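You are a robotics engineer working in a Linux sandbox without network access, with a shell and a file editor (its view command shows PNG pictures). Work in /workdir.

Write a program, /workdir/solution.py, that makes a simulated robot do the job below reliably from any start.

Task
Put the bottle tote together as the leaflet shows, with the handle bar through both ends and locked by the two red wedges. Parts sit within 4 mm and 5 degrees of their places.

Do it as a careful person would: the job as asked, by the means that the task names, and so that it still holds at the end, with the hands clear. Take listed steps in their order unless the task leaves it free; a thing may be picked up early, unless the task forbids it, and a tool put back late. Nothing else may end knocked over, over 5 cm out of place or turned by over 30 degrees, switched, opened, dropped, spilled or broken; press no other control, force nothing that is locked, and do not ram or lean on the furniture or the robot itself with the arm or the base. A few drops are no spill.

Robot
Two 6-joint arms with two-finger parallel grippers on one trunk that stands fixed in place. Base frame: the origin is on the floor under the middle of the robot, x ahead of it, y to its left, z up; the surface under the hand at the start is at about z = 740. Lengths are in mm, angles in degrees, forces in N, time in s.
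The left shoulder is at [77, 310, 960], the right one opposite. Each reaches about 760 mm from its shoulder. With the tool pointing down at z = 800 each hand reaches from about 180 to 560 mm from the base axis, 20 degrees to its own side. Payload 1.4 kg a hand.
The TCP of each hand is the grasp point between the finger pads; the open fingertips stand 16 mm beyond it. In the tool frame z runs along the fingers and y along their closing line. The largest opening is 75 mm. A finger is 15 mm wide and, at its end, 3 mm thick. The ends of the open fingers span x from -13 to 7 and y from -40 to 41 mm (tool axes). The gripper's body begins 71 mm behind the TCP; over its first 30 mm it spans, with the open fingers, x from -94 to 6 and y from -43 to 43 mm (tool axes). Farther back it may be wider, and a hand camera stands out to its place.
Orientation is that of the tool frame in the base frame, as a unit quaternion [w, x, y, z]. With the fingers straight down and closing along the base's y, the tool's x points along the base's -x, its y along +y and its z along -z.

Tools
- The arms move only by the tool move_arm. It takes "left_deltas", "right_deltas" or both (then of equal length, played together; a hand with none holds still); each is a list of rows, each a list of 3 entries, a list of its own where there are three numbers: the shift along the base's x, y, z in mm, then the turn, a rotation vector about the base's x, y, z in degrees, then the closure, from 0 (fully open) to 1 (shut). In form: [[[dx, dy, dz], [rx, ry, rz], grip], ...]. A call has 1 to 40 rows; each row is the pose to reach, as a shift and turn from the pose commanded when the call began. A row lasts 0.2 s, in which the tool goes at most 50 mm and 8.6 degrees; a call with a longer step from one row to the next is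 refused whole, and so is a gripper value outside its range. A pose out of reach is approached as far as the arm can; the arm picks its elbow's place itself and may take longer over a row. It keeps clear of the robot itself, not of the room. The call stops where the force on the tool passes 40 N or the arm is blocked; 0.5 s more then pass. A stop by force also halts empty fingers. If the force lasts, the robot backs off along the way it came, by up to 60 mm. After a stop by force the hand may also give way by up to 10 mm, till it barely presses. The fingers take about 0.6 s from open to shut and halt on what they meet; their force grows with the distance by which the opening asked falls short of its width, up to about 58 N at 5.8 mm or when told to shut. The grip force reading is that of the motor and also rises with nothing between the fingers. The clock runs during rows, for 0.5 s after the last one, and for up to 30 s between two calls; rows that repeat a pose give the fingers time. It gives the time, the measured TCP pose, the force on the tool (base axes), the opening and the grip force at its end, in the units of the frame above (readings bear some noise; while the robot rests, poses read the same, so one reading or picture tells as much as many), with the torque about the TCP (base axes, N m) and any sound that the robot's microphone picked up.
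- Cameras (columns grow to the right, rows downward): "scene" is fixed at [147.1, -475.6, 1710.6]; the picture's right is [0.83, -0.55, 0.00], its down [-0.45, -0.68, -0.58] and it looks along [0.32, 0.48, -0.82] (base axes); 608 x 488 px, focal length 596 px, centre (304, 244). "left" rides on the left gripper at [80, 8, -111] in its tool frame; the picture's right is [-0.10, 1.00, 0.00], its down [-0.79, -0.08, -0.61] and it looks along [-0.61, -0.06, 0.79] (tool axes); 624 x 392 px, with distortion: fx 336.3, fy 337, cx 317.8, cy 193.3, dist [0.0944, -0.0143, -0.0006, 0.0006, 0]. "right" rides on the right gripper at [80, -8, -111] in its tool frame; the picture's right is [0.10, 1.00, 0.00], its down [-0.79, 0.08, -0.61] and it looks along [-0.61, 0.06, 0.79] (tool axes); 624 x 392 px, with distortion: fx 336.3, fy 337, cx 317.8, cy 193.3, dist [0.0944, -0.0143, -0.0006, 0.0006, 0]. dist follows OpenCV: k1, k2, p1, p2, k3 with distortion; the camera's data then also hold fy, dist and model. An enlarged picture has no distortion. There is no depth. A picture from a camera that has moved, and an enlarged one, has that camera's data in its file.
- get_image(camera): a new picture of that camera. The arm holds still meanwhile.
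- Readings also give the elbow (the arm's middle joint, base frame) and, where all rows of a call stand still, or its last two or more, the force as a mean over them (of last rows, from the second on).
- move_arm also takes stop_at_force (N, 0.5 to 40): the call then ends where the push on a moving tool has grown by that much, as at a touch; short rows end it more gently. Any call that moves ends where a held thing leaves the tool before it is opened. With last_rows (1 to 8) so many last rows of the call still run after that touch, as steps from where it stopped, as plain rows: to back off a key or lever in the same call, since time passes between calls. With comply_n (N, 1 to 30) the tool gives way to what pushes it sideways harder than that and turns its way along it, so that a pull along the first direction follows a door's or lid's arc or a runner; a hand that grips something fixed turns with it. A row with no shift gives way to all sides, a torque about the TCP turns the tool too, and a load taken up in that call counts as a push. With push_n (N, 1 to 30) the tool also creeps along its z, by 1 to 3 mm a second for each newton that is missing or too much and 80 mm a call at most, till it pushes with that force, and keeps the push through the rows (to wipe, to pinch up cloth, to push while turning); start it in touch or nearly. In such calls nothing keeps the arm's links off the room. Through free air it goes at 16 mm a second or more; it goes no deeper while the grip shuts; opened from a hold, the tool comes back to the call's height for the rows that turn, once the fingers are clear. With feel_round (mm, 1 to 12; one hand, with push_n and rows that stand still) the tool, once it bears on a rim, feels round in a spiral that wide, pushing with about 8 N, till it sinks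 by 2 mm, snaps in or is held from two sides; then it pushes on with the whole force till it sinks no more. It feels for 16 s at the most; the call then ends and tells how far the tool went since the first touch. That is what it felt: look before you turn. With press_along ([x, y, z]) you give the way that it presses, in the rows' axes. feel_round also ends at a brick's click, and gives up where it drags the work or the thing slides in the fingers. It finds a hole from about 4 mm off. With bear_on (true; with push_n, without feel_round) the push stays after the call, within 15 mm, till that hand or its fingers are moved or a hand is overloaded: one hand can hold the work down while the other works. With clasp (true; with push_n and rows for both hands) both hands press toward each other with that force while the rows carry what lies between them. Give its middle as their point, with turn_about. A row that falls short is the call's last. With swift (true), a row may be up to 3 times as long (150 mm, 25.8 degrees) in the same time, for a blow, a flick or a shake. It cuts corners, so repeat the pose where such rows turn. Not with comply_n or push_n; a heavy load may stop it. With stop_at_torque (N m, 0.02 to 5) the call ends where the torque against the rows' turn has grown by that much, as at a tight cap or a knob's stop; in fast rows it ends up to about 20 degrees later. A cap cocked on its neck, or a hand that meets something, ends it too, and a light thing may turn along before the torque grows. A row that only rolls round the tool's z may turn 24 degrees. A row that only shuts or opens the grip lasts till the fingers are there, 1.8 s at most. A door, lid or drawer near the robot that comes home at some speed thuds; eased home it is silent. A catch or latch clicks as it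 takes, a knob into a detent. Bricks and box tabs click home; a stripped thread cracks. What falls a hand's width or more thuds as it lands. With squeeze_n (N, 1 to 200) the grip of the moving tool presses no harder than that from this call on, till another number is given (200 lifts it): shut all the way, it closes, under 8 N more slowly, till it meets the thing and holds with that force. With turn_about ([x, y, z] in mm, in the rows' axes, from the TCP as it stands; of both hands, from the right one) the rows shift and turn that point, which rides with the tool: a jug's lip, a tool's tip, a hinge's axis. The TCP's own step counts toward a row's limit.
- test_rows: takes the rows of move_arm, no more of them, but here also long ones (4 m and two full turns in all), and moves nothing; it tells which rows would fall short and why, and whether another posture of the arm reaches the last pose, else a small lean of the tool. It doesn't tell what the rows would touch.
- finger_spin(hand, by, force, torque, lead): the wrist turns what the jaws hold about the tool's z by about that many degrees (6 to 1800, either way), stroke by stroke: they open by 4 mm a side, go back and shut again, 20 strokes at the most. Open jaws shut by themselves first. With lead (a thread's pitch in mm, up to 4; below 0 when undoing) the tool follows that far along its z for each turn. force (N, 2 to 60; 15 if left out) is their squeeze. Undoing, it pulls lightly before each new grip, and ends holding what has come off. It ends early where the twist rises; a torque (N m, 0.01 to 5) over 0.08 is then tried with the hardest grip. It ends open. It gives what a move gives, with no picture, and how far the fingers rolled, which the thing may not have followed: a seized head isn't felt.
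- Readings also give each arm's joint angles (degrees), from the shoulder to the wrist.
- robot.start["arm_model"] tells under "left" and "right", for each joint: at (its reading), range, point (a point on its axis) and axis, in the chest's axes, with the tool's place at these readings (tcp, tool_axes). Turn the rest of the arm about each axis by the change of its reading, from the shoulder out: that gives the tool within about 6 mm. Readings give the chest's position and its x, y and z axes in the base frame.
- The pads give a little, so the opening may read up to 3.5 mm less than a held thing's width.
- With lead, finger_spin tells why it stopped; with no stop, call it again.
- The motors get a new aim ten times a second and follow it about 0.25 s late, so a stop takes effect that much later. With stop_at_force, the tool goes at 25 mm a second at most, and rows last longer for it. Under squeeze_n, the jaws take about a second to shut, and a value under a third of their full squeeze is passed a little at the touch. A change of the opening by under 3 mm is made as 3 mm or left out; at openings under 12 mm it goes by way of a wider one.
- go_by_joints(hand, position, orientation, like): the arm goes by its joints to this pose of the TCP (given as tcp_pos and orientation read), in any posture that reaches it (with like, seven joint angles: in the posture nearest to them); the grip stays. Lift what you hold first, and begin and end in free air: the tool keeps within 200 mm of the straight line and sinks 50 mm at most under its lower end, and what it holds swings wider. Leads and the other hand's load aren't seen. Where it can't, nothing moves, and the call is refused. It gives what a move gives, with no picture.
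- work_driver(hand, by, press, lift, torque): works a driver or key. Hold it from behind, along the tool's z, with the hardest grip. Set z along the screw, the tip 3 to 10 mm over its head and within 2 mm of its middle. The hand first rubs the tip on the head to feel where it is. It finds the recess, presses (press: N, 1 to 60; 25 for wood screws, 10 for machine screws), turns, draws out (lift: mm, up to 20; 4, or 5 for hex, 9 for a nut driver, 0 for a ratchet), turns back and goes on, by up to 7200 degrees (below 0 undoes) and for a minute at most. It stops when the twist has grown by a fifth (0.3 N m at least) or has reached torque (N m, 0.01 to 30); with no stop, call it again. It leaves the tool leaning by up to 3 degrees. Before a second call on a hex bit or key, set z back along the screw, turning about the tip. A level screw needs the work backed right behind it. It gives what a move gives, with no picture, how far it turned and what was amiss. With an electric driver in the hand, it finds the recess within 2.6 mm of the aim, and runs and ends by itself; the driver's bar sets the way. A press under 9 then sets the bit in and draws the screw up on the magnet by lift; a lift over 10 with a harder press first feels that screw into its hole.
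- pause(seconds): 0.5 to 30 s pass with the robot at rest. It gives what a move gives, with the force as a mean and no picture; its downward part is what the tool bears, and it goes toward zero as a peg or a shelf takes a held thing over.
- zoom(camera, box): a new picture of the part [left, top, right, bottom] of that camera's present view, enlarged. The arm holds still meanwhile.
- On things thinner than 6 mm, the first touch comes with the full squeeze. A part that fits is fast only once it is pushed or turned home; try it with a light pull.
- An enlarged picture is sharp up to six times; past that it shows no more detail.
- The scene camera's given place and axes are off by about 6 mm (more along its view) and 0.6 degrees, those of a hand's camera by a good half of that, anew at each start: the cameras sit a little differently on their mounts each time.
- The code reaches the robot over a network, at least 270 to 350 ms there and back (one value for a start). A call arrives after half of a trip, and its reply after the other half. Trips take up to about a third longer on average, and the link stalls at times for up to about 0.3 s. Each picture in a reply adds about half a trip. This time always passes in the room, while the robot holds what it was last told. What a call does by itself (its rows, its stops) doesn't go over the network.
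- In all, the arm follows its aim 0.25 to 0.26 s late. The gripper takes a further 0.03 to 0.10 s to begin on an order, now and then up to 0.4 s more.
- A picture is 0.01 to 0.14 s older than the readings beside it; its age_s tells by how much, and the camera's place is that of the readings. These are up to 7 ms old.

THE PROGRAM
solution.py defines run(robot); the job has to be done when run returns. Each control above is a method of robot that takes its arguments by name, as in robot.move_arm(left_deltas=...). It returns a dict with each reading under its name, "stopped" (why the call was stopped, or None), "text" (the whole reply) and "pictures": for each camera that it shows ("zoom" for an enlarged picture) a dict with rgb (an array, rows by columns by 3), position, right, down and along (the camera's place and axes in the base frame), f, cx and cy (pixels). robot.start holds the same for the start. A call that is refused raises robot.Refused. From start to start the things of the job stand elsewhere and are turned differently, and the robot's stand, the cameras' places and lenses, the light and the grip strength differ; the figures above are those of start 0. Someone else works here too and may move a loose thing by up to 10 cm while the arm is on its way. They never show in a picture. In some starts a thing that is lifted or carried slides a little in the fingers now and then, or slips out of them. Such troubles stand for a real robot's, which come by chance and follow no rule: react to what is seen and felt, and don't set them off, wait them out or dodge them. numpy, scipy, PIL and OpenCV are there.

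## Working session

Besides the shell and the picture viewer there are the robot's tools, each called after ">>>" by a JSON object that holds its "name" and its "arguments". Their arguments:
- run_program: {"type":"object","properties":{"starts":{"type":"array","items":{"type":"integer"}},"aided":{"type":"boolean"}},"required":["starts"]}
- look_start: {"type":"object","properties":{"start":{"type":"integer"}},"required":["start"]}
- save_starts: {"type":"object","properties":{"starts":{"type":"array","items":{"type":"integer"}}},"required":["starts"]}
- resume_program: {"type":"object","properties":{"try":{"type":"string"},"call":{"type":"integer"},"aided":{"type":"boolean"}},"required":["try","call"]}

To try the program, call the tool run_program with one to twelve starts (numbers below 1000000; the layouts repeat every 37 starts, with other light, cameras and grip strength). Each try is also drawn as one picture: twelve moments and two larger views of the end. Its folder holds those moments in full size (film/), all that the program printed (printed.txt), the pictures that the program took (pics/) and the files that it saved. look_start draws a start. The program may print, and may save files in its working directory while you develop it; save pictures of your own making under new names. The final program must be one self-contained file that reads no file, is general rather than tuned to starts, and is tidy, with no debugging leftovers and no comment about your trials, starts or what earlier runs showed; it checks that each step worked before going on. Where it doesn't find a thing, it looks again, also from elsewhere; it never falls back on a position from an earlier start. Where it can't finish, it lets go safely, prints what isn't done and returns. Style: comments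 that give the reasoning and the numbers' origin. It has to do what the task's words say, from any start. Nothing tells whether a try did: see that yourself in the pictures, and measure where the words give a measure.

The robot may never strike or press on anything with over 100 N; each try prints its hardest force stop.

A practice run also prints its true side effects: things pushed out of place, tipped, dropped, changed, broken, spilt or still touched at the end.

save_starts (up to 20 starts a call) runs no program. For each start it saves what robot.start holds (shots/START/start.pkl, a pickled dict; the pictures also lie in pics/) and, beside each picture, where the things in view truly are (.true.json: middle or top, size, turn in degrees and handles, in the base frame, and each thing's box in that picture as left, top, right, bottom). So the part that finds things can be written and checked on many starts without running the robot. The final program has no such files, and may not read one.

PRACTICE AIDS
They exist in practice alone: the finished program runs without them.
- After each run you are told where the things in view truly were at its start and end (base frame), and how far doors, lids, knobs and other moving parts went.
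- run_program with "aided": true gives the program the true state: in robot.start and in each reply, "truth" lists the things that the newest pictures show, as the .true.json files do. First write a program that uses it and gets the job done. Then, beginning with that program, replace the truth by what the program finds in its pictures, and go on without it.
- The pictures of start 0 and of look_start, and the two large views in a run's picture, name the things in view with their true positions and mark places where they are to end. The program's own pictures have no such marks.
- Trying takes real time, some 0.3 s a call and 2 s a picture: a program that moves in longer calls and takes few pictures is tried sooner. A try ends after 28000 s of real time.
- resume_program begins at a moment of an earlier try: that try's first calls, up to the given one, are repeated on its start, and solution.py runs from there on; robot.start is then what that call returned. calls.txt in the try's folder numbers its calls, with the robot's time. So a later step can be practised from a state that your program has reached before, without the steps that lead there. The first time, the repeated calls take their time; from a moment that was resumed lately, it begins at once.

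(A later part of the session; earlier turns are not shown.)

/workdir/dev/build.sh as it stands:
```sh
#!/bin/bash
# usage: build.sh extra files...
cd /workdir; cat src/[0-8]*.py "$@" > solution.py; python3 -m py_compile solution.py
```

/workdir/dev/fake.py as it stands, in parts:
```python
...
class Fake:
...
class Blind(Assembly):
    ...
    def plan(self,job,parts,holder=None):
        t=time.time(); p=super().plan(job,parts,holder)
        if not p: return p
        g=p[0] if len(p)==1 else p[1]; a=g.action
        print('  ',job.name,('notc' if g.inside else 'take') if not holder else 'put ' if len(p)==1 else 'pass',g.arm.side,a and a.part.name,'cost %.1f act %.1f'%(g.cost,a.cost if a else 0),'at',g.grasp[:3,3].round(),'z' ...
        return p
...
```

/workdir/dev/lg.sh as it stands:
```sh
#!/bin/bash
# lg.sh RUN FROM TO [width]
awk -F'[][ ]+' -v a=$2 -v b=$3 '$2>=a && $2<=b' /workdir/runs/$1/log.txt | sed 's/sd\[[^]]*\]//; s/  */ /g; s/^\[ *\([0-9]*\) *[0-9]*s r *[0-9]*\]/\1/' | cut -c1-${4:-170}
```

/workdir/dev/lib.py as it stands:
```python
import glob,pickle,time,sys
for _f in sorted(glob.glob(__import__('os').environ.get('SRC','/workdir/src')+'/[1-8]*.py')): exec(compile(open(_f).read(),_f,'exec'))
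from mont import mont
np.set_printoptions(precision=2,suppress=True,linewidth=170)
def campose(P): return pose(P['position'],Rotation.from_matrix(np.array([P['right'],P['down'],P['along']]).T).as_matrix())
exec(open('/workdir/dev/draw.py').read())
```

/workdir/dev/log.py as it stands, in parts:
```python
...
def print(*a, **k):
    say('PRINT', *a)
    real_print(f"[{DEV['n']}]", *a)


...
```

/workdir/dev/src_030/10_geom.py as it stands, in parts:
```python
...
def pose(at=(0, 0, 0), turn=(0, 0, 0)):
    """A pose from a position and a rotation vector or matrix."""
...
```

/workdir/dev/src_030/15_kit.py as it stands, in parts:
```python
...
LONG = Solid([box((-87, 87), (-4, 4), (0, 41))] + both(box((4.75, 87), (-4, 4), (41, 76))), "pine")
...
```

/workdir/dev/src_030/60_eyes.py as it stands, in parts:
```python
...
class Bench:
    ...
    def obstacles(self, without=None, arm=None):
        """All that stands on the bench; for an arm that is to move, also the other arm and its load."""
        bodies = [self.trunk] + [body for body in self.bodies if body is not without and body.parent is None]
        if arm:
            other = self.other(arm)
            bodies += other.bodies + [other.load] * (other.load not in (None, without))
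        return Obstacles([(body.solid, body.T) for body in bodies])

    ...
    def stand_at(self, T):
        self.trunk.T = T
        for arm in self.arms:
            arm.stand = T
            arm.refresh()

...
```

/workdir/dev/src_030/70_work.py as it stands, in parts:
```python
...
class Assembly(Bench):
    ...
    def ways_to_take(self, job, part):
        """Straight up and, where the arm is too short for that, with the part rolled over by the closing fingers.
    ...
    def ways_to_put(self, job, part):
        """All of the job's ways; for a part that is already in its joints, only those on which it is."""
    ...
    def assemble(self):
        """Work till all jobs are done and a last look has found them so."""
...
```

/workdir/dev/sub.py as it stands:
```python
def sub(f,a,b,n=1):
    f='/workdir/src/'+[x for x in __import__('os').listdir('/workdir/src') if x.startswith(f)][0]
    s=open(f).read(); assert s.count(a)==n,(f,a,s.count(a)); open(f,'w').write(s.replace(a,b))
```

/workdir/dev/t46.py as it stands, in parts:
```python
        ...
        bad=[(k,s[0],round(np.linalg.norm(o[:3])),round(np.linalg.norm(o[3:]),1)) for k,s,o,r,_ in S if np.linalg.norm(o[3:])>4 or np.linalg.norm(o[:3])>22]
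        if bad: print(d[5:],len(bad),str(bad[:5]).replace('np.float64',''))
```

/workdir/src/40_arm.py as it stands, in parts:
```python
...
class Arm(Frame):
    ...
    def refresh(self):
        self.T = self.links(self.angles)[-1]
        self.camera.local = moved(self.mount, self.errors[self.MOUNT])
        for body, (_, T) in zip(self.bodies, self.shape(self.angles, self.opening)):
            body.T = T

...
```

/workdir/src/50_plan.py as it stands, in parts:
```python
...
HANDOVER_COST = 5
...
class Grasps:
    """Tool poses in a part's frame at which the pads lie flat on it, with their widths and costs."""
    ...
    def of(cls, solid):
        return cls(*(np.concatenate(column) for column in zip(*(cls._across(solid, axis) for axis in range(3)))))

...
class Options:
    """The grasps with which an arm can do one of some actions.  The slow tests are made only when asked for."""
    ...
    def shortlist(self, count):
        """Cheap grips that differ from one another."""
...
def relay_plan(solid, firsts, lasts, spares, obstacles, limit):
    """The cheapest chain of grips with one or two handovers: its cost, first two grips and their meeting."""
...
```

```bash
cd /workdir && sed -n 1,99p src/50_plan.py; sed -n 175,300p src/50_plan.py
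```

```text
# ---------------------------------------------------------------------------
# Planning.  Costs are rough marks for risk: a few for a cramped, stretched or
# lopsided grasp, five for passing the part to the other hand.
# ---------------------------------------------------------------------------

BACK = 60           # mm along the fingers at which the open hand stands ready, if its reach allows
HANDOVER_COST = 5


def backed(T, by=BACK):
    return T @ pose(-by * Z)


class Grasps:
    """Tool poses in a part's frame at which the pads lie flat on it, with their widths and costs."""

    # Points in the tool's x-z plane: the pad, the finger behind it, and what has to stay off the part.
    PAD = [(x, z) for z, back in ((14, -3), (10, -5), (5, -8), (0, -11), (-5, -15)) for x in (back, 5)]
    SHANK = [(-25, -14), (-10, -14), (6, -14)]
    HAND = [(7, -25), (-15, -25), (-38, -25), (-55, -38), (-75, -48), (-98, -50), (40, -106), (68, -93), (108, -93)]

    def __init__(self, poses, widths, costs, inside=False):
        self.poses, self.widths, self.costs, self.inside = poses, widths, costs, inside

    @classmethod
    def of(cls, solid):
        return cls(*(np.concatenate(column) for column in zip(*(cls._across(solid, axis) for axis in range(3)))))

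    @classmethod
    def _across(cls, solid, axis):
        u, v = (axis + 1) % 3, (axis + 2) % 3
        U, V, N = np.eye(3)[[u, v, axis]]
        low, size = solid.corners.min(0), solid.size
        # Maps of where the two fingers would meet the part, by rays from so far away that they are parallel.
        cells = np.mgrid[-0.5:size[u] + 1, -0.5:size[v] + 1]
        flat = (cells[0] + low[u])[..., None] * U + (cells[1] + low[v])[..., None] * V
        faces = []
        for side in (1, -1):
            origin = solid.centre + side * 1e7 * N
            reach = solid.hit(origin, flat.reshape(-1, 3) - origin)[0].reshape(cells[0].shape)
            faces.append((1 - reach) * side * origin[axis])
        # Sites for the fingertips, closer together towards the part's edges, where room is short.
        even = [np.linspace(-1, 1, 2 * int(size[k] / np.clip(size[k] / 14, 2, 8) / 2) + 1) for k in (u, v)]
        sites = box(*(1.3 * t - 0.3 * t ** 3 for t in even), (0,))[:, :2] * (size[[u, v]] / 2 - 1.5) + size[[u, v]] / 2
        found = []
        for angle in np.radians(np.arange(0, 360, 10)):
            for flip in (1, -1):
                z = np.cos(angle) * U + np.sin(angle) * V
                R = np.c_[np.cross(flip * N, z), flip * N, z]
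                tcp = sites - 9 * z[[u, v]]
                points = tcp[:, None] + np.array(cls.PAD + cls.SHANK + cls.HAND) @ R[[u, v]][:, [0, 2]].T
                cell = np.clip(np.floor(points).astype(int) + 1, 0, np.subtract(cells[0].shape, 1))
                heights = np.array([face[cell[..., 0], cell[..., 1]] for face in faces])
                pads, rest = len(cls.PAD), len(cls.PAD + cls.SHANK)
                outer = heights[..., :rest].max(2)
                touch = (heights[..., :pads] > outer[..., None] - 0.5).all(0).mean(1)
                good = (touch >= 0.4) & (outer.sum(0) < 70) & np.isinf(heights[0, :, rest:]).all(1)
                poses = np.tile(pose(turn=R), (good.sum(), 1, 1))
                poses[:, (u, v), 3] = tcp[good] + low[[u, v]]
                poses[:, axis, 3] = (outer[0, good] - outer[1, good]) / 2
                found.append((poses, outer.sum(0)[good], 5 * (1 - touch[good]) ** 2))
        return [np.concatenate(column) for column in zip(*found)]

    @classmethod
    def in_notches(cls, solid):
        """For a plate that lies flat and is too wide or hemmed in: the shut fingertips are spread in a notch."""
        found, leans = [], np.radians(range(-30, 31, 10))
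        for (x, low, high, width), side, flip, lean in product(NOTCHES[solid], (1, -1), (1, -1), leans):
            z = side * np.cos(lean) * Y + np.sin(lean) * Z
            # The lower corner of the 11 mm wide tips stays 1.8 mm short of the plate's far face.
            depth = solid.size[1] / 2 - 1.8 - 5.5 * abs(np.sin(lean))
            for along in np.linspace(low + 6, high - 6, 7):
                T = pose((x, side * depth, along), np.c_[np.cross(flip * X, z), flip * X, z]) @ pose((-1, 0, -16))
                found.append((T, width - 7.8, 2 * abs(lean)))  # 7.8 mm: both fingers at the notch's rim
        return cls(*map(np.array, zip(*found)), inside=True)

    @classmethod
    def on_top(cls, part):
        """For dragging a part: the shut fingertips, slanting any way, just above the middle of its upper side."""
        eye, offsets = apply(part.T, part.solid.filling.mean(0)) + 1e5 * Z, box(*[(-0.3, 0, 0.3)] * 2, (0,))
        rays = part.solid.radius * offsets - 1e5 * Z
        reach = cast(eye, rays, [part])[0]
        found = []
        for R in Rotation.random(2000, random_state=1).as_matrix():
            tip = min(FINGERS[0].corners @ R.T, FINGERS[1].corners @ R.T, key=lambda corners: corners[:, 2].min())
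            found += [(inv(part.T) @ pose(eye + far * ray + 3 * Z - tip[tip[:, 2].argmin()], R), 0,
                       20 * np.linalg.norm(offset) + 6 * (1 + R[2, 2]))
                      for far, ray, offset in zip(reach, rays, offsets) if R[2, 2] < -0.25 and np.isfinite(far)]
        return cls(*map(np.array, zip(*found)), inside=True)

    @classmethod
    def held_by(cls, arm):
        return cls(inv(arm.load.local)[None], np.array([arm.opening + 1]), np.zeros(1), arm.asked > arm.opening)

    def grip(self, arm, index, cost):
        return Grip(arm, self.poses[index], self.widths[index], self.inside, cost)

    def shunning(self, failed):
        """The same grasps, dearer the more often one like them has failed."""
    def __init__(self, arm, grasps, actions, degrees=3, mm=1):
        """degrees and mm: the least to spare at the joints' limits and around the hand."""
        self.arm, self.grasps, self.actions, self.mm = arm, grasps, actions, mm
        self.bases, self.cramps = np.stack([action.guess(arm, grasps, degrees) for action in actions], 1)
        self.bases += grasps.costs / 2  # a grasp counts twice: for taking and for putting
        self.guess, self.known = (self.bases + self.cramps).min(0), {}

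    def grip(self, index):
        """The cheapest grip with a grasp; its cost is endless if none will do."""
        if index not in self.known:
            best = self.grasps.grip(self.arm, index, np.inf)
            for k in np.argsort(self.bases[:, index] + self.cramps[:, index]):
                if self.bases[k, index] + self.cramps[k, index] < best.cost:
                    cramp, *clearances = self.actions[k].test(best, self.mm)
                    if self.bases[k, index] + cramp < best.cost:
                        best.cost, best.action = self.bases[k, index] + cramp, self.actions[k]
                        best.opening, best.back = clearances
            self.known[index] = best
        return self.known[index]

    def shortlist(self, count):
        """Cheap grips that differ from one another."""
        cost, grips = self.guess.copy(), []
        for _ in range(700):
            index = cost.argmin()
            if np.isinf(cost[index]) or len(grips) == count:
                break
            grip = self.grip(index)
            if grip.cost < cost[index] + 0.5:
                grips.append(grip)
                cost[self.grasps.near(grip.grasp, self.actions[0].part.solid.radius / 4, 35)] = np.inf
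            else:
                # Its close neighbours will hardly do better.
                alike = self.grasps.near(grip.grasp, 3, 5)
                cost[alike] = np.maximum(cost[alike], grip.cost)
        return grips


class Grip:
    """An arm with a grasp, and what it does with it, if anything besides passing the part on."""

    def __init__(self, arm, grasp, width, inside, cost=0):
        self.arm, self.grasp, self.width, self.inside, self.cost = arm, grasp, width, inside, cost
        self.action, self.opening, self.back = None, self.ajar(16), BACK

    def ajar(self, room):
        """The opening with which the fingers come and go."""
        return 0 if self.inside else min(self.width + room, WIDE_OPEN)

    def in_the_air(self):
        return Grip(self.arm, self.grasp, self.width, self.inside)


def one_hand_plan(taking, putting, limit):
    """The cheapest grasp that serves for both, as its cost and its first grip."""
    guess, best = taking.guess + putting.guess, (limit, None)
    for _ in range(900):
        index = guess.argmin()
        if guess[index] >= best[0]:
            break
        cost = putting.grip(index).cost
        if np.isfinite(cost):
            cost += taking.grip(index).cost
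        guess[taking.grasps.near(taking.grasps.poses[index], 1 if np.isfinite(cost) else 4, 5)] = np.inf
        if cost < best[0]:
            best = (cost, taking.grip(index))
    return best


MEETING_TURNS = Rotation.random(500, random_state=1).as_matrix()


def meeting(solid, giver, taker, obstacles):
    """The cost and the part's pose for passing it on in front of the robot."""
    def apart(shape):
        """The least gap between the two while one holds the part and the other comes or goes."""
        return min(Obstacles(shape(a, 0)).gap(sum((shape(b, by) for by in (0, BACK / 2, BACK)), []), 25)
                   for a, b in (grips, grips[::-1]))

    grips = giver.in_the_air(), taker.in_the_air()
    room = apart(lambda grip, by: hand_at(backed(grip.grasp, by), grip.opening))
    if room < 8:
        return np.inf, None
    # Clear of the trunk's platform, and no higher than the hands can point down.
    places = box((280, 330, 380), (-120, -40, 40, 120), (920, 980, 1040))
    poses = np.tile(np.eye(4), (len(places), len(MEETING_TURNS), 1, 1))
    poses[..., :3, :3], poses[..., :3, 3] = MEETING_TURNS, places[:, None]
    poses = giver.arm.stand @ poses.reshape(-1, 4, 4) @ pose(-solid.centre)
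    cost = np.full(len(poses), 50 / room - 2)
    for grip, by in ((giver, 0), (taker, 0), (giver, BACK), (taker, BACK)):
        cost += posture_cost(grip.arm, backed(poses @ grip.grasp, by), 6) / 2
        cost += lopsidedness(solid, poses, grip.grasp) / 4
        poses, cost = poses[np.isfinite(cost)], cost[np.isfinite(cost)]
    for index in np.argsort(cost)[:80]:
        def shape(grip, by):
            return grip.arm.shape(grip.arm.angles_for(backed(poses[index] @ grip.grasp, by)), grip.opening)

        whole = sum((shape(grip, by) for grip in grips for by in (0, BACK)), [(solid, poses[index])])
        if obstacles.gap(whole, 30) >= 30 and apart(shape) >= room - 1:
            return cost[index], poses[index]
    return np.inf, None


def relay_plan(solid, firsts, lasts, spares, obstacles, limit):
    """The cheapest chain of grips with one or two handovers: its cost, first two grips and their meeting."""
    chains = [(a, b) for a in firsts for b in lasts if a.arm is not b.arm]
    chains += [(a, b, c) for a in firsts for c in lasts for b in spares if a.arm is c.arm is not b.arm]
    meetings, best = {}, (limit, None)
    for least, _, grips in sorted((sum(grip.cost for grip in grips) + HANDOVER_COST * (len(grips) - 1), k, grips)
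                                  for k, grips in enumerate(chains)):
        if least + 1 >= best[0] or len(meetings) > 1200:
            break
        for pair in zip(grips, grips[1:]):
            if pair not in meetings:
                meetings[pair] = meeting(solid, *pair, obstacles)
            least += meetings[pair][0]
            if least >= best[0]:
                break
        else:
            best = (least, (*grips[:2], meetings[grips[:2]][1]))
    return best


class Route:
    """A way through the air for an arm and its load: a roadmap in joint space whose edges are tested on demand."""
```

```bash
cd /workdir/dev && cat > t66.py <<'E'
from fake import *
for x0,y0 in eval(sys.argv[1]):
  for sx in (0,-6,-12,-18,-24):
    r=Fake(); a=Blind(r); a.watch=False; a.stand_at(pose((-x0,-y0,-755)))
    for arm in a.arms: arm.errors[6]=sx; arm.refresh()
    for job,name in zip(a.jobs[:2],('near end','far end')):
        p=next(p for p in a.parts if p.name==name); p.T=job.seats[0]; job.part=p
    job=a.jobs[2]; part=next(p for p in a.parts if p.solid is LONG); g=Grasps.of(LONG)
    tk=[Options(arm,g,a.ways_to_take(job,part)).shortlist(36) for arm in a.arms]
    pt=[Options(arm,g,a.ways_to_put(job,part)).shortlist(16) for arm in a.arms]
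    print(x0,y0,sx,'take',[(len(l),l and round(l[0].cost,1)) for l in tk],'put',[(len(l),l and round(l[0].cost,1)) for l in pt])
    print('      ',[ (x.grasp[:3,3].round().tolist(),x.grasp[:3,2].round(1).tolist(),round(x.cost,1)) for x in tk[1][:4]])
    p=a.plan(job,[part])
E
(OMP_NUM_THREADS=1 python3 t66.py "[(525,100)]" > /tmp/a.txt 2>&1 &  OMP_NUM_THREADS=1 python3 t66.py "[(525,50)]" > /tmp/b.txt 2>&1; wait); cat /tmp/a.txt /tmp/b.txt | sed 's/np.float64//g' | cut -c1-250
```

```text
525 100 0 take [(0, []), (23, (1.6))] put [(4, (3.9)), (0, [])]
       [([13.0, 0.0, 60.0], [-0.2, -0.0, -1.0], (1.6)), ([16.0, 0.0, 59.0], [-0.5, -0.0, -0.9], (1.6)), ([-18.0, 0.0, 53.0], [-0.5, -0.0, -0.9], (1.7)), ([-19.0, 0.0, 66.0], [-0.3, -0.0, -0.9], (1.9))]
   long divider take right long divider cost 4.9 act 0.0 at [92.  0. 24.] z [-0.77 -0.   -0.64] x [ 0.6  0.  -0.8] open 30 t 5.2
525 100 -6 take [(0, []), (20, (1.7))] put [(4, (4.0)), (0, [])]
       [([13.0, 0.0, 60.0], [-0.2, -0.0, -1.0], (1.7)), ([16.0, 0.0, 59.0], [-0.5, -0.0, -0.9], (1.7)), ([-16.0, 0.0, 64.0], [-0.6, -0.0, -0.8], (1.8)), ([-19.0, 0.0, 66.0], [-0.3, -0.0, -0.9], (1.9))]
   long divider take right long divider cost 6.3 act 0.0 at [92.  0. 24.] z [-0.77 -0.   -0.64] x [ 0.6  0.  -0.8] open 30 t 4.5
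525 100 -12 take [(0, []), (17, (1.8))] put [(4, (4.2)), (0, [])]
       [([13.0, 0.0, 60.0], [-0.2, -0.0, -1.0], (1.8)), ([16.0, 0.0, 59.0], [-0.5, -0.0, -0.9], (1.8)), ([-15.0, 0.0, 69.0], [-0.8, -0.0, -0.6], (1.9)), ([-19.0, 0.0, 66.0], [-0.3, -0.0, -0.9], (2.0))]
   long divider take right long divider cost 4.4 act 0.0 at [87.  0. 38.] z [-0.64 -0.   -0.77] x [ 0.8  0.  -0.6] open 30 t 4.4
525 100 -18 take [(0, []), (13, (2.0))] put [(6, (4.6)), (0, [])]
       [([14.0, 0.0, 66.0], [-0.3, -0.0, -0.9], (2.0)), ([17.0, 0.0, 64.0], [-0.6, -0.0, -0.8], (2.4)), ([-26.0, 0.0, 63.0], [-0.8, -0.0, -0.6], (2.5)), ([-19.0, 0.0, 66.0], [-0.3, -0.0, -0.9], (2.2))]
525 100 -24 take [(0, []), (5, (3.0))] put [(4, (4.6)), (0, [])]
       [([-18.0, 0.0, 76.0], [-0.5, -0.0, -0.9], (3.0)), ([-26.0, 0.0, 78.0], [-0.8, -0.0, -0.6], (3.6)), ([-26.0, 0.0, 51.0], [-0.8, -0.0, -0.6], (3.4)), ([-48.0, 0.0, 82.0], [-0.5, -0.0, -0.9], (4.6))]
525 50 0 take [(0, []), (24, (1.4))] put [(4, (5.2)), (2, (14.7))]
       [([2.0, 0.0, 54.0], [-0.2, -0.0, -1.0], (1.4)), ([11.0, 0.0, 54.0], [0.0, 0.0, -1.0], (1.6)), ([-10.0, 0.0, 66.0], [-0.2, -0.0, -1.0], (1.8)), ([25.0, 0.0, 60.0], [-0.3, -0.0, -0.9], (2.0))]
   long divider take right long divider cost 3.5 act 0.0 at [44.  0. 81.] z [-0.17 -0.   -0.98] x [ 1.   0.  -0.2] open 30 t 4.9
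525 50 -6 take [(0, []), (23, (1.5))] put [(6, (6.0)), (2, (14.9))]
       [([2.0, 0.0, 54.0], [-0.2, -0.0, -1.0], (1.5)), ([11.0, 0.0, 54.0], [0.0, 0.0, -1.0], (1.6)), ([-10.0, 0.0, 66.0], [-0.2, -0.0, -1.0], (1.9)), ([-16.0, 0.0, 70.0], [-0.6, -0.0, -0.8], (2.1))]
   long divider take right long divider cost 3.9 act 0.0 at [44.  0. 81.] z [-0.17 -0.   -0.98] x [ 1.   0.  -0.2] open 30 t 5.2
525 50 -12 take [(0, []), (19, (1.8))] put [(4, (6.3)), (2, (15.7))]
       [([11.0, 0.0, 54.0], [0.0, 0.0, -1.0], (1.8)), ([-18.0, 0.0, 53.0], [-0.5, -0.0, -0.9], (1.9)), ([16.0, 0.0, 59.0], [-0.5, -0.0, -0.9], (2.2)), ([-10.0, 0.0, 66.0], [-0.2, -0.0, -1.0], (2.0))]
   long divider take right long divider cost 5.7 act 0.0 at [54.  0. 77.] z [-0.17 -0.   -0.98] x [ 1.   0.  -0.2] open 30 t 4.7
525 50 -18 take [(0, []), (12, (2.4))] put [(4, (6.8)), (2, (18.4))]
       [([-8.0, 0.0, 66.0], [-0.3, -0.0, -0.9], (2.4)), ([-37.0, 0.0, 64.0], [-0.6, -0.0, -0.8], (3.1)), ([-40.0, 0.0, 66.0], [-0.3, -0.0, -0.9], (2.8)), ([-66.0, 0.0, 66.0], [-0.3, -0.0, -0.9], (3.5))]
   long divider take right long divider cost 2.4 act 0.0 at [-8.  0. 66.] z [-0.34 -0.   -0.94] x [-0.9  0.   0.3] open 30 t 8.7
525 50 -24 take [(0, []), (2, (5.1))] put [(4, (8.2)), (0, [])]
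       [([-26.0, 0.0, 51.0], [-0.8, -0.0, -0.6], (5.1)), ([-65.0, 0.0, 82.0], [-0.5, -0.0, -0.9], (5.7))]
```

```bash
cd /workdir && python3 - <<'E'
import sys; sys.path.insert(0,'dev')
from sub import sub
sub('70','''self.obstacles(part), best[0])
                best = (cost, relay if''','''self.obstacles(part), best[0])
                if lasts and np.isinf(cost):
                    # It takes three handovers; the other two are planned once the first is done.
                    cost, relay = relay_plan(job.solid, firsts, spares, [], self.obstacles(part), cost)
                    cost += 3 * HANDOVER_COST
                best = (cost, relay if''')
E
cd dev; cat > t63.py <<'E'
from fake import *
import io,contextlib
for x0,y0,sx,sy,p in eval(sys.argv[1]):
        r=Fake(); a=Blind(r); a.watch=False; a.stand_at(pose((-x0,-y0,-755)))
        for arm,s in zip(a.arms,(1,-1)):
            arm.errors[3]=p; arm.errors[6]=sx; arm.errors[7]=sy*s; arm.refresh()
        t=time.time(); out=io.StringIO()
        with contextlib.redirect_stdout(out):
            try: a.assemble()
            except DeadEnd as e: print('TROUBLE',e)
        L=out.getvalue().splitlines()
        costs=[float(l.split('cost ')[1].split()[0]) for l in L if 'cost ' in l]
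        open(f'/tmp/fake_{x0}_{y0}_{sx}_{sy}_{p}.txt','w').write(out.getvalue())
        print(x0,y0,sx,sy,p,'calls',r.n,'steps',len(costs),'max cost',max(costs),'time',round(time.time()-t),[l for l in L if ' cost' not in l][:5],flush=True)
E
(OMP_NUM_THREADS=1 timeout 570 python3 t63.py "[(525,100,-20,0,0),(525,100,-20,8,4),(525,50,-20,8,4),(525,0,-20,8,4),(475,0,20,-8,4)]" > /tmp/a.txt 2>&1 &  OMP_NUM_THREADS=1 timeout 570 python3 t63.py "[(525,100,-16,-8,-4),(525,50,-20,-8,-4),(525,0,-20,-8,-4),(475,100,20,8,4),(475,50,20,0,-4)]" > /tmp/b.txt 2>&1; wait); cat /tmp/a.txt /tmp/b.txt
```

```text
525 100 -20 0 0 calls 177 steps 22 max cost 10.6 time 72 []
525 100 -20 8 4 calls 179 steps 22 max cost 12.5 time 68 []
525 50 -20 8 4 calls 188 steps 23 max cost 9.6 time 73 []
525 0 -20 8 4 calls 181 steps 22 max cost 13.7 time 69 []
475 0 20 -8 4 calls 137 steps 18 max cost 7.3 time 69 []
525 100 -16 -8 -4 calls 167 steps 21 max cost 10.6 time 70 []
525 50 -20 -8 -4 calls 192 steps 23 max cost 10.2 time 78 []
525 0 -20 -8 -4 calls 182 steps 22 max cost 12.2 time 74 []
475 100 20 8 4 calls 147 steps 19 max cost 7.1 time 61 []
475 50 20 0 -4 calls 138 steps 18 max cost 7.1 time 64 []
```

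```bash
cd /workdir && grep "long div" /tmp/fake_525_100_-20_0_0.txt | cut -c1-140; grep "long div" /tmp/fake_525_50_-20_8_4.txt | cut -c1-140; dev/build.sh dev/log.py; cp -r src dev/src_031
```

```text
   long divider take right long divider cost 2.2 act 0.0 at [-8.  0. 66.] z [-0.34 -0.   -0.94] x [-0.9  0.   0.3] open 30 t 5.1
   long divider pass left None cost 1.0 act 0.0 at [38.  0. 12.] z [-0.64  0.    0.77] x [ 0.8 -0.   0.6] open 24 t 4.3
   long divider pass right None cost 1.0 act 0.0 at [-77.   0.  65.] z [0.94 0.   0.34] x [-0.3  0.   0.9] open 24 t 4.7
   long divider pass left long divider cost 4.6 act 0.5 at [60.  0. 77.] z [ 0.17  0.   -0.98] x [ 1.  -0.   0.2] open 24 t 4.1
   long divider put  left long divider cost 4.3 act 0.5 at [60.  0. 77.] z [ 0.17  0.   -0.98] x [ 1.  -0.   0.2] open 25 t 2.0
   long divider take right long divider cost 2.7 act 0.0 at [-8.  0. 66.] z [-0.34 -0.   -0.94] x [-0.9  0.   0.3] open 30 t 4.1
   long divider pass left None cost 1.0 act 0.0 at [60.  0. 22.] z [0.17 0.   0.98] x [-1.   0.   0.2] open 24 t 3.7
   long divider pass right None cost 1.0 act 0.0 at [-78.   0.  26.] z [ 0.98  0.   -0.17] x [ 0.2 -0.   1. ] open 24 t 3.8
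   long divider pass left long divider cost 8.3 act 2.5 at [69.  0. 77.] z [ 0.  0. -1.] x [ 1. -0.  0.] open 24 t 3.6
   long divider put  left long divider cost 7.9 act 2.5 at [69.  0. 77.] z [ 0.  0. -1.] x [1. 0. 0.] open 25 t 1.6
```

>>> {"name": "run_program", "arguments": {"starts": [151,153,157,166,167,179,94,95,96,97,98,99]}}

```text
start 151: the program ran to its end; ended at 1583 s after 550 calls; force stops 0; side effects: none; picture: runs/031_start151/film.png
truly, at the start (base frame, mm): tote end middle [510.0, 370.0, 849.0], turned 0.0 degrees; tote end middle [510.0, 305.0, 849.0], turned 0.0 degrees; long divider middle [555.0, -230.0, 793.0], turned -90.0 degrees; short divider middle [500.0, 240.0, 789.0], turned 0.0 degrees; side rail middle [445.0, -230.0, 775.0], turned -90.0 degrees; side rail middle [621.0, -221.0, 775.0], turned -91.0 degrees; handle bar middle [690.0, -230.0, 778.0], turned -90.0 degrees; tusk wedge middle [455.0, 435.0, 790.0], turned 0.0 degrees; tusk wedge middle [525.0, 435.0, 790.0], turned 0.0 degrees
truly, at the end (base frame, mm): tote end middle [526.0, -44.0, 859.0], turned 0.0 degrees; tote end middle [525.0, 144.0, 859.0], turned 0.0 degrees; long divider middle [526.0, 49.0, 803.0], turned 90.0 degrees; short divider middle [526.0, 49.0, 807.0], turned 0.0 degrees; side rail middle [594.0, 50.0, 833.0], turned -90.0 degrees; side rail middle [458.0, 50.0, 833.0], turned -90.0 degrees; handle bar middle [526.0, 49.0, 926.0], turned 90.0 degrees; tusk wedge middle [526.0, -58.0, 939.0], turned -1.0 degrees; tusk wedge middle [526.0, 156.0, 939.0], turned -1.0 degrees

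start 153: the program ran to its end; ended at 1570 s after 569 calls; force stops 0; side effects: none; picture: runs/031_start153/film.png
truly, at the start (base frame, mm): tote end middle [510.0, 320.0, 849.0], turned 0.0 degrees; tote end middle [510.0, 255.0, 849.0], turned 0.0 degrees; long divider middle [555.0, -280.0, 793.0], turned -90.0 degrees; short divider middle [500.0, 190.0, 789.0], turned 0.0 degrees; side rail middle [445.0, -280.0, 775.0], turned -90.0 degrees; side rail middle [500.0, -280.0, 775.0], turned -90.0 degrees; handle bar middle [690.0, -280.0, 778.0], turned -90.0 degrees; tusk wedge middle [455.0, 385.0, 790.0], turned 0.0 degrees; tusk wedge middle [525.0, 385.0, 790.0], turned 0.0 degrees
truly, at the end (base frame, mm): tote end middle [526.0, 93.0, 859.0], turned 0.0 degrees; tote end middle [526.0, -94.0, 859.0], turned 0.0 degrees; long divider middle [526.0, -1.0, 803.0], turned -90.0 degrees; short divider middle [527.0, 0.0, 807.0], turned 0.0 degrees; side rail middle [594.0, 0.0, 833.0], turned -90.0 degrees; side rail middle [458.0, 0.0, 833.0], turned -90.0 degrees; handle bar middle [526.0, -1.0, 926.0], turned 90.0 degrees; tusk wedge middle [526.0, 105.0, 939.0], turned 0.0 degrees; tusk wedge middle [527.0, -108.0, 939.0], turned 0.0 degrees
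[252] the rail 1 has moved
[268] the rail 1 has moved

start 157: the program ran to its end; ended at 1525 s after 539 calls; force stops 0; side effects: none; picture: runs/031_start157/film.png
truly, at the start (base frame, mm): tote end middle [510.0, 320.0, 849.0], turned 0.0 degrees; tote end middle [510.0, 255.0, 849.0], turned 0.0 degrees; long divider middle [555.0, -280.0, 793.0], turned -90.0 degrees; short divider middle [500.0, 190.0, 789.0], turned 0.0 degrees; side rail middle [445.0, -280.0, 775.0], turned -90.0 degrees; side rail middle [633.0, -317.0, 775.0], turned 104.0 degrees; handle bar middle [690.0, -280.0, 778.0], turned -90.0 degrees; tusk wedge middle [455.0, 385.0, 790.0], turned 0.0 degrees; tusk wedge middle [525.0, 385.0, 790.0], turned 0.0 degrees
truly, at the end (base frame, mm): tote end middle [526.0, 94.0, 859.0], turned 0.0 degrees; tote end middle [526.0, -95.0, 859.0], turned 0.0 degrees; long divider middle [526.0, -1.0, 803.0], turned -90.0 degrees; short divider middle [526.0, -1.0, 807.0], turned 0.0 degrees; side rail middle [594.0, 0.0, 833.0], turned 90.0 degrees; side rail middle [458.0, 0.0, 833.0], turned -90.0 degrees; handle bar middle [526.0, -1.0, 926.0], turned -90.0 degrees; tusk wedge middle [527.0, 106.0, 939.0], turned 0.0 degrees; tusk wedge middle [526.0, -107.0, 939.0], turned -1.0 degrees
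[347] the fingers shut to 0 mm on a width of 20 mm
[351] the bar has moved
[371] the bar has slid in the fingers

start 166: the program ran to its end; ended at 2407 s after 745 calls; force stops 0; side effects: none; picture: runs/031_start166/film.png
truly, at the start (base frame, mm): tote end middle [510.0, 420.0, 849.0], turned 0.0 degrees; tote end middle [510.0, 355.0, 849.0], turned 0.0 degrees; long divider middle [555.0, -180.0, 793.0], turned -90.0 degrees; short divider middle [500.0, 290.0, 789.0], turned 0.0 degrees; side rail middle [421.0, -216.0, 775.0], turned 105.0 degrees; side rail middle [500.0, -180.0, 775.0], turned -90.0 degrees; handle bar middle [690.0, -180.0, 778.0], turned -90.0 degrees; tusk wedge middle [455.0, 485.0, 790.0], turned 0.0 degrees; tusk wedge middle [525.0, 485.0, 790.0], turned 0.0 degrees
truly, at the end (base frame, mm): tote end middle [526.0, 6.0, 859.0], turned 0.0 degrees; tote end middle [526.0, 194.0, 859.0], turned 0.0 degrees; long divider middle [526.0, 101.0, 803.0], turned -90.0 degrees; short divider middle [526.0, 100.0, 807.0], turned 0.0 degrees; side rail middle [458.0, 100.0, 833.0], turned -90.0 degrees; side rail middle [594.0, 100.0, 833.0], turned -90.0 degrees; handle bar middle [525.0, 100.0, 926.0], turned -90.0 degrees; tusk wedge middle [526.0, -7.0, 939.0], turned -2.0 degrees; tusk wedge middle [526.0, 207.0, 939.0], turned -1.0 degrees
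[52] the near end has slid in the fingers
[203] the part slipped out of the fingers
[276] the part slipped out of the fingers
[295] the part slipped out of the fingers
[315] the fingers shut to 13 mm on a width of 6 mm
[319] the rail 1 has moved
[324] the rail 1 has moved
[487] the fingers shut to 0 mm on a width of 22 mm
[491] the bar has moved
[504] the fingers shut to 0 mm on a width of 20 mm
[508] the bar isn't where it was
[556] the part slipped out of the fingers

start 167: the program ran to its end; ended at 1481 s after 504 calls; force stops 0; side effects: none; picture: runs/031_start167/film.png
truly, at the start (base frame, mm): tote end middle [510.0, 370.0, 849.0], turned 0.0 degrees; tote end middle [510.0, 305.0, 849.0], turned 0.0 degrees; long divider middle [555.0, -230.0, 793.0], turned -90.0 degrees; short divider middle [500.0, 240.0, 789.0], turned 0.0 degrees; side rail middle [445.0, -230.0, 775.0], turned -90.0 degrees; side rail middle [607.0, -279.0, 775.0], turned 96.0 degrees; handle bar middle [690.0, -230.0, 778.0], turned -90.0 degrees; tusk wedge middle [455.0, 435.0, 790.0], turned 0.0 degrees; tusk wedge middle [525.0, 435.0, 790.0], turned 0.0 degrees
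truly, at the end (base frame, mm): tote end middle [528.0, -45.0, 859.0], turned 0.0 degrees; tote end middle [527.0, 144.0, 859.0], turned 0.0 degrees; long divider middle [528.0, 50.0, 803.0], turned -90.0 degrees; short divider middle [528.0, 50.0, 807.0], turned 0.0 degrees; side rail middle [446.0, -230.0, 775.0], turned -90.0 degrees; side rail middle [608.0, -279.0, 775.0], turned 96.0 degrees; handle bar middle [691.0, -230.0, 778.0], turned -90.0 degrees; tusk wedge middle [457.0, 435.0, 790.0], turned 0.0 degrees; tusk wedge middle [527.0, 435.0, 790.0], turned 0.0 degrees
[283] the short divider doesn't go in
[404] there is no grasp that gets the long divider to its place
[411] there is no grasp that gets the long divider to its place
[418] there is no grasp that gets the long divider to its place
[425] there is no grasp that gets the long divider to its place
[432] there is no grasp that gets the long divider to its place
[439] there is no grasp that gets the long divider to its place
[446] there is no grasp that gets the long divider to its place
[454] there is no grasp that gets the long divider to its place
[461] there is no grasp that gets the long divider to its place
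[468] there is no grasp that gets the long divider to its place
[475] there is no grasp that gets the long divider to its place
[482] there is no grasp that gets the long divider to its place
[489] there is no grasp that gets the long divider to its place
[496] there is no grasp that gets the long divider to its place
[503] Not finished: the long divider couldn't be put in.  Still to go in: long divider, rail, rail, handle bar, wedge, wedge

start 179: the program ran to its end; ended at 1413 s after 504 calls; force stops 0; side effects: none; picture: runs/031_start179/film.png
truly, at the start (base frame, mm): tote end middle [510.0, 320.0, 849.0], turned 0.0 degrees; tote end middle [510.0, 255.0, 849.0], turned 0.0 degrees; long divider middle [555.0, -280.0, 793.0], turned -90.0 degrees; short divider middle [500.0, 190.0, 789.0], turned 0.0 degrees; side rail middle [445.0, -280.0, 775.0], turned -90.0 degrees; side rail middle [500.0, -280.0, 775.0], turned -90.0 degrees; handle bar middle [690.0, -280.0, 778.0], turned -90.0 degrees; tusk wedge middle [455.0, 385.0, 790.0], turned 0.0 degrees; tusk wedge middle [525.0, 385.0, 790.0], turned 0.0 degrees; tote floor middle [525.0, 0.0, 764.0], turned -90.0 degrees; tote board middle [570.0, 0.0, 764.0], turned -90.0 degrees
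truly, at the end (base frame, mm): tote end middle [525.0, 93.0, 859.0], turned 0.0 degrees; tote end middle [526.0, -94.0, 859.0], turned 0.0 degrees; long divider middle [525.0, -1.0, 803.0], turned -90.0 degrees; short divider middle [526.0, -1.0, 807.0], turned 0.0 degrees; side rail middle [593.0, 0.0, 833.0], turned -90.0 degrees; side rail middle [457.0, 0.0, 833.0], turned -90.0 degrees; handle bar middle [526.0, -1.0, 926.0], turned 90.0 degrees; tusk wedge middle [526.0, 105.0, 939.0], turned -1.0 degrees; tusk wedge middle [526.0, -108.0, 939.0], turned -1.0 degrees

start 94: the program ran to its end; ended at 1525 s after 513 calls; force stops 0; side effects: none; picture: runs/031_start94/film.png
truly, at the start (base frame, mm): tote end middle [460.0, 320.0, 849.0], turned 0.0 degrees; tote end middle [460.0, 255.0, 849.0], turned 0.0 degrees; long divider middle [505.0, -280.0, 793.0], turned -90.0 degrees; short divider middle [450.0, 190.0, 789.0], turned 0.0 degrees; side rail middle [395.0, -280.0, 775.0], turned -90.0 degrees; side rail middle [450.0, -280.0, 775.0], turned -90.0 degrees; handle bar middle [640.0, -280.0, 778.0], turned -90.0 degrees; tusk wedge middle [405.0, 385.0, 790.0], turned 0.0 degrees; tusk wedge middle [475.0, 385.0, 790.0], turned 0.0 degrees
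truly, at the end (base frame, mm): tote end middle [476.0, 94.0, 859.0], turned 0.0 degrees; tote end middle [476.0, -94.0, 859.0], turned 0.0 degrees; long divider middle [475.0, 0.0, 803.0], turned -90.0 degrees; short divider middle [475.0, 0.0, 807.0], turned 0.0 degrees; side rail middle [408.0, -1.0, 833.0], turned -90.0 degrees; side rail middle [544.0, -1.0, 833.0], turned -90.0 degrees; handle bar middle [476.0, 0.0, 926.0], turned -90.0 degrees; tusk wedge middle [476.0, 107.0, 939.0], turned 0.0 degrees; tusk wedge middle [475.0, -107.0, 939.0], turned -1.0 degrees
[116] the part slipped out of the fingers
[272] the part slipped out of the fingers
[283] the rail 1 has moved
[455] the part slipped out of the fingers

start 95: the program ran to its end; ended at 1264 s after 459 calls; force stops 0; side effects: none; picture: runs/031_start95/film.png
truly, at the start (base frame, mm): tote end middle [460.0, 320.0, 849.0], turned 0.0 degrees; tote end middle [460.0, 255.0, 849.0], turned 0.0 degrees; long divider middle [505.0, -280.0, 793.0], turned -90.0 degrees; short divider middle [450.0, 190.0, 789.0], turned 0.0 degrees; side rail middle [395.0, -280.0, 775.0], turned -90.0 degrees; side rail middle [450.0, -280.0, 775.0], turned -90.0 degrees; handle bar middle [640.0, -280.0, 778.0], turned -90.0 degrees; tusk wedge middle [405.0, 385.0, 790.0], turned 0.0 degrees; tusk wedge middle [475.0, 385.0, 790.0], turned 0.0 degrees; tote floor middle [475.0, 0.0, 764.0], turned -90.0 degrees; tote board middle [520.0, 0.0, 764.0], turned -90.0 degrees
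truly, at the end (base frame, mm): tote end middle [475.0, 94.0, 859.0], turned 0.0 degrees; tote end middle [475.0, -94.0, 859.0], turned 0.0 degrees; long divider middle [475.0, 0.0, 803.0], turned -90.0 degrees; short divider middle [476.0, 0.0, 807.0], turned 0.0 degrees; side rail middle [543.0, 0.0, 833.0], turned -90.0 degrees; side rail middle [407.0, 0.0, 833.0], turned -90.0 degrees; handle bar middle [475.0, -1.0, 926.0], turned -90.0 degrees; tusk wedge middle [476.0, 106.0, 939.0], turned 0.0 degrees; tusk wedge middle [476.0, -108.0, 939.0], turned 0.0 degrees

start 96: the program ran to its end; ended at 1650 s after 549 calls; force stops 0; side effects: none; picture: runs/031_start96/film.png
truly, at the start (base frame, mm): tote end middle [460.0, 370.0, 849.0], turned 0.0 degrees; tote end middle [460.0, 305.0, 849.0], turned 0.0 degrees; long divider middle [505.0, -230.0, 793.0], turned -90.0 degrees; short divider middle [450.0, 240.0, 789.0], turned 0.0 degrees; side rail middle [395.0, -230.0, 775.0], turned -90.0 degrees; side rail middle [450.0, -230.0, 775.0], turned -90.0 degrees; handle bar middle [640.0, -230.0, 778.0], turned -90.0 degrees; tusk wedge middle [405.0, 435.0, 790.0], turned 0.0 degrees; tusk wedge middle [475.0, 435.0, 790.0], turned 0.0 degrees
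truly, at the end (base frame, mm): tote end middle [476.0, -45.0, 859.0], turned 0.0 degrees; tote end middle [476.0, 143.0, 859.0], turned 0.0 degrees; long divider middle [476.0, 49.0, 803.0], turned -90.0 degrees; short divider middle [476.0, 50.0, 807.0], turned 0.0 degrees; side rail middle [545.0, 50.0, 833.0], turned -90.0 degrees; side rail middle [408.0, 50.0, 833.0], turned -90.0 degrees; handle bar middle [477.0, 49.0, 926.0], turned -90.0 degrees; tusk wedge middle [477.0, 156.0, 939.0], turned 0.0 degrees; tusk wedge middle [477.0, -59.0, 939.0], turned -2.0 degrees

start 97: the program ran to its end; ended at 1355 s after 504 calls; force stops 0; side effects: none; picture: runs/031_start97/film.png
truly, at the start (base frame, mm): tote end middle [460.0, 370.0, 849.0], turned 0.0 degrees; tote end middle [460.0, 305.0, 849.0], turned 0.0 degrees; long divider middle [505.0, -230.0, 793.0], turned -90.0 degrees; short divider middle [450.0, 240.0, 789.0], turned 0.0 degrees; side rail middle [395.0, -230.0, 775.0], turned -90.0 degrees; side rail middle [450.0, -230.0, 775.0], turned -90.0 degrees; handle bar middle [640.0, -230.0, 778.0], turned -90.0 degrees; tusk wedge middle [405.0, 435.0, 790.0], turned 0.0 degrees; tusk wedge middle [475.0, 435.0, 790.0], turned 0.0 degrees; tote floor middle [475.0, 50.0, 764.0], turned -90.0 degrees; tote board middle [520.0, 50.0, 764.0], turned -90.0 degrees
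truly, at the end (base frame, mm): tote end middle [476.0, -44.0, 859.0], turned 0.0 degrees; tote end middle [476.0, 144.0, 859.0], turned 0.0 degrees; long divider middle [476.0, 50.0, 803.0], turned -90.0 degrees; short divider middle [476.0, 50.0, 807.0], turned 0.0 degrees; side rail middle [544.0, 50.0, 833.0], turned -90.0 degrees; side rail middle [408.0, 49.0, 833.0], turned -90.0 degrees; handle bar middle [476.0, 50.0, 926.0], turned -90.0 degrees; tusk wedge middle [477.0, 156.0, 939.0], turned 0.0 degrees; tusk wedge middle [477.0, -57.0, 939.0], turned -1.0 degrees
[110] the long divider has moved
[127] the long divider has slid in the fingers

start 98: the program ran to its end; ended at 1443 s after 485 calls; force stops 0; side effects: none; picture: runs/031_start98/film.png
truly, at the start (base frame, mm): tote end middle [460.0, 320.0, 849.0], turned 0.0 degrees; tote end middle [460.0, 255.0, 849.0], turned 0.0 degrees; long divider middle [505.0, -280.0, 793.0], turned -90.0 degrees; short divider middle [450.0, 190.0, 789.0], turned 0.0 degrees; side rail middle [395.0, -280.0, 775.0], turned -90.0 degrees; side rail middle [450.0, -280.0, 775.0], turned -90.0 degrees; handle bar middle [640.0, -280.0, 778.0], turned -90.0 degrees; tusk wedge middle [405.0, 385.0, 790.0], turned 0.0 degrees; tusk wedge middle [475.0, 385.0, 790.0], turned 0.0 degrees; tote floor middle [475.0, 0.0, 764.0], turned -90.0 degrees; tote board middle [520.0, 0.0, 764.0], turned -90.0 degrees
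truly, at the end (base frame, mm): tote end middle [475.0, 93.0, 859.0], turned 0.0 degrees; tote end middle [475.0, -95.0, 859.0], turned 0.0 degrees; long divider middle [475.0, -1.0, 803.0], turned -90.0 degrees; short divider middle [475.0, -1.0, 807.0], turned 0.0 degrees; side rail middle [543.0, 0.0, 833.0], turned -90.0 degrees; side rail middle [408.0, 0.0, 833.0], turned -90.0 degrees; handle bar middle [475.0, -1.0, 926.0], turned -90.0 degrees; tusk wedge middle [476.0, 106.0, 939.0], turned -1.0 degrees; tusk wedge middle [476.0, -108.0, 939.0], turned 0.0 degrees
[304] the bar has slid in the fingers

start 99: the program ran to its end; ended at 1287 s after 450 calls; force stops 0; side effects: none; picture: runs/031_start99/film.png
truly, at the start (base frame, mm): tote end middle [460.0, 320.0, 849.0], turned 0.0 degrees; tote end middle [460.0, 255.0, 849.0], turned 0.0 degrees; long divider middle [505.0, -280.0, 793.0], turned -90.0 degrees; short divider middle [450.0, 190.0, 789.0], turned 0.0 degrees; side rail middle [395.0, -280.0, 775.0], turned -90.0 degrees; side rail middle [450.0, -280.0, 775.0], turned -90.0 degrees; handle bar middle [640.0, -280.0, 778.0], turned -90.0 degrees; tusk wedge middle [405.0, 385.0, 790.0], turned 0.0 degrees; tusk wedge middle [475.0, 385.0, 790.0], turned 0.0 degrees; tote floor middle [475.0, 0.0, 764.0], turned -90.0 degrees; tote board middle [520.0, 0.0, 764.0], turned -90.0 degrees
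truly, at the end (base frame, mm): tote end middle [476.0, 94.0, 859.0], turned 0.0 degrees; tote end middle [476.0, -94.0, 859.0], turned 0.0 degrees; long divider middle [476.0, 1.0, 803.0], turned -90.0 degrees; short divider middle [476.0, 0.0, 807.0], turned 0.0 degrees; side rail middle [408.0, 0.0, 833.0], turned -90.0 degrees; side rail middle [544.0, 0.0, 833.0], turned -90.0 degrees; handle bar middle [476.0, -1.0, 926.0], turned -90.0 degrees; tusk wedge middle [477.0, 106.0, 939.0], turned 0.0 degrees; tusk wedge middle [476.0, -107.0, 939.0], turned -1.0 degrees
```

```bash
cd /workdir && dev/lg.sh 031_start167 150 412 170 | grep -v " look \| post" | head -60; ls runs/031_start167/*.jpg | tr '\n' ' ' | sed 's#runs/031_start167/##g'
```

```text
156 short divider TAKE left short divider cost 1.8 act 0.0 at [-28. 0. 58.] z [0.64, 0.0, -0.77] x [-0.8 0. -0.6] open 30 back 60.0
164 gripped 7.3 of 8.0 lag [-0. -0.1 0. 0.3 0.1 -0.1]
167 lifted short divider bottom 33.4
167 short divider PUT left short divider cost 2.0 act 0.0 at [-26. 0. 55.] z [0.66, -0.01, -0.75] x [-0.7 0. -0.7] open 24 back 75.0
169 watcher [-231.2 -197.2 331.8]
173 left 89.7 astray 7.2 mates [ 0.9 -0.3 47.9] [ 0.1 -0.1]
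174 advance [73] -> left 71.6 astray 0.4
177 left 71.6 astray 1.6 mates [ 1. -0.2 47.9] [ 0.1 -0.2]
178 advance [71] -> left 70.7 astray 0.5
179 advance [70 62] -> left 61.2 astray 0.5
182 left 61.2 astray 0.6 mates [ 0.9 -0.2 47.8] [ 0.1 -0.1]
183 advance [39] -> left 38.0 astray 1.1
186 left 37.8 astray 1.6 mates [ 1. -0.2 47.9] [ 0.1 -0.1]
187 advance [37] -> left 36.0 astray 1.0
188 advance [36 28] -> left 33.8 astray 3.0
189 advance [37] -> left 36.5 astray 1.0
190 advance [36 28] -> left 34.3 astray 3.7
191 advance [37] -> left 35.2 astray 1.0
192 advance [36 28] -> left 34.1 astray 3.0
193 advance [37] -> left 34.7 astray 1.7
196 left 34.2 astray 1.0 mates [ 0.7 0.3 47.9] [-0. -0.]
197 advance [37] -> left 36.1 astray 0.5
198 advance [36 28] -> left 34.1 astray 2.8
199 advance [37] -> left 35.9 astray 0.8
200 advance [36 28] -> left 26.0 astray 0.8
203 left 26.1 astray 1.4 mates [ 0.6 0.2 47.9] [-0.6 -0. ]
204 advance [-3] -> left 9.8 astray 1.6
207 left 9.8 astray 1.2 mates [ 0.9 0.6 48.2] [0.2 0. ]
208 advance [12.8] -> left 12.6 astray 0.7
209 advance [-4] -> left 9.0 astray 1.3
212 left 9.4 astray 0.9 mates [ 1. 0. 48.1] [0.6 0. ]
213 advance [12.4] -> left 13.3 astray 1.1
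214 advance [-5] -> left 8.7 astray 1.1
217 left 8.8 astray 1.3 mates [ 1.1 -0.1 48.1] [0.9 0. ]
218 advance [11.8] -> left 10.8 astray 1.4
219 advance [-6] -> left 8.4 astray 0.8
222 left 8.2 astray 1.5 mates [ 1.1 -0. 48.2] [ 1.1 -0. ]
223 advance [11.2] -> left 10.8 astray 1.2
224 advance [-7] -> left 7.7 astray 1.5
227 left 8.3 astray 1.4 mates [ 1. 0. 48.1] [1.1 0. ]
228 advance [11.3] -> left 10.7 astray 2.2
229 advance [-7] -> left 8.0 astray 1.9
232 left 7.2 astray 1.5 mates [ 1. 0. 48.2] [ 1.4 -0. ]
233 advance [10.2] -> left 8.0 astray 1.7
234 advance [-7] -> left 7.1 astray 1.6
237 left 6.8 astray 1.5 mates [ 1. 0. 48.1] [1.5 0. ]
238 advance [9.8] -> left 9.7 astray 1.3
239 advance [-7] -> left 6.5 astray 1.3
242 left 6.5 astray 1.3 mates [ 1.1 -0.1 48.1] [1.4 0. ]
243 advance [9.5] -> left 9.5 astray 1.6
244 advance [-7] -> left 6.4 astray 1.5
247 left 5.9 astray 1.6 mates [ 1.1 0.1 48.1] [1.5 0.1]
248 advance [8.9] -> left 7.0 astray 1.3
249 advance [-7] -> left 5.8 astray 1.2
252 left 5.9 astray 1.6 mates [ 1.1 0. 48.1] [1.5 0. ]
253 advance [8.9] -> left 8.6 astray 1.5
254 advance [-7] -> left 6.1 astray 1.4
257 left 6.4 astray 1.3 mates [ 1.1 0. 48.1] [1.2 0. ]
258 advance [9.4] -> left 10.1 astray 1.6
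259 advance [-7] -> left 5.2 astray 1.7
L004.jpg L006.jpg L008.jpg L010.jpg L012.jpg L016.jpg L018.jpg L020.jpg L022.jpg L024.jpg L032.jpg L039.jpg L045.jpg L049.jpg L056.jpg L061.jpg L068.jpg L073.jpg L081.jpg L087.jpg L091.jpg L096.jpg L101.jpg L108.jpg L113.jpg L121.jpg L128.jpg L133.jpg L138.jpg L143.jpg L147.jpg L156.jpg L160.jpg L167.jpg L173.jpg L177.jpg L182.jpg L186.jpg L196.jpg L203.jpg L207.jpg L212.jpg L217.jpg L222.jpg L227.jpg L232.jpg L237.jpg L242.jpg L247.jpg L252.jpg L257.jpg L262.jpg L267.jpg L272.jpg L277.jpg L282.jpg L289.jpg L293.jpg L297.jpg L302.jpg L306.jpg L311.jpg L315.jpg L320.jpg L325.jpg L330.jpg L335.jpg L340.jpg L345.jpg L350.jpg L355.jpg L360.jpg L365.jpg L370.jpg L375.jpg L380.jpg L385.jpg L390.jpg L396.jpg L399.jpg L403.jpg L407.jpg L410.jpg L414.jpg L417.jpg L421.jpg L424.jpg L428.jpg L431.jpg L435.jpg L438.jpg L442.jpg L445.jpg L450.jpg L453.jpg L457.jpg L460.jpg L464.jpg L467.jpg L471.jpg L474.jpg L478.jpg L481.jpg L485.jpg L488.jpg L492.jpg L495.jpg L499.jpg L502.jpg 
```

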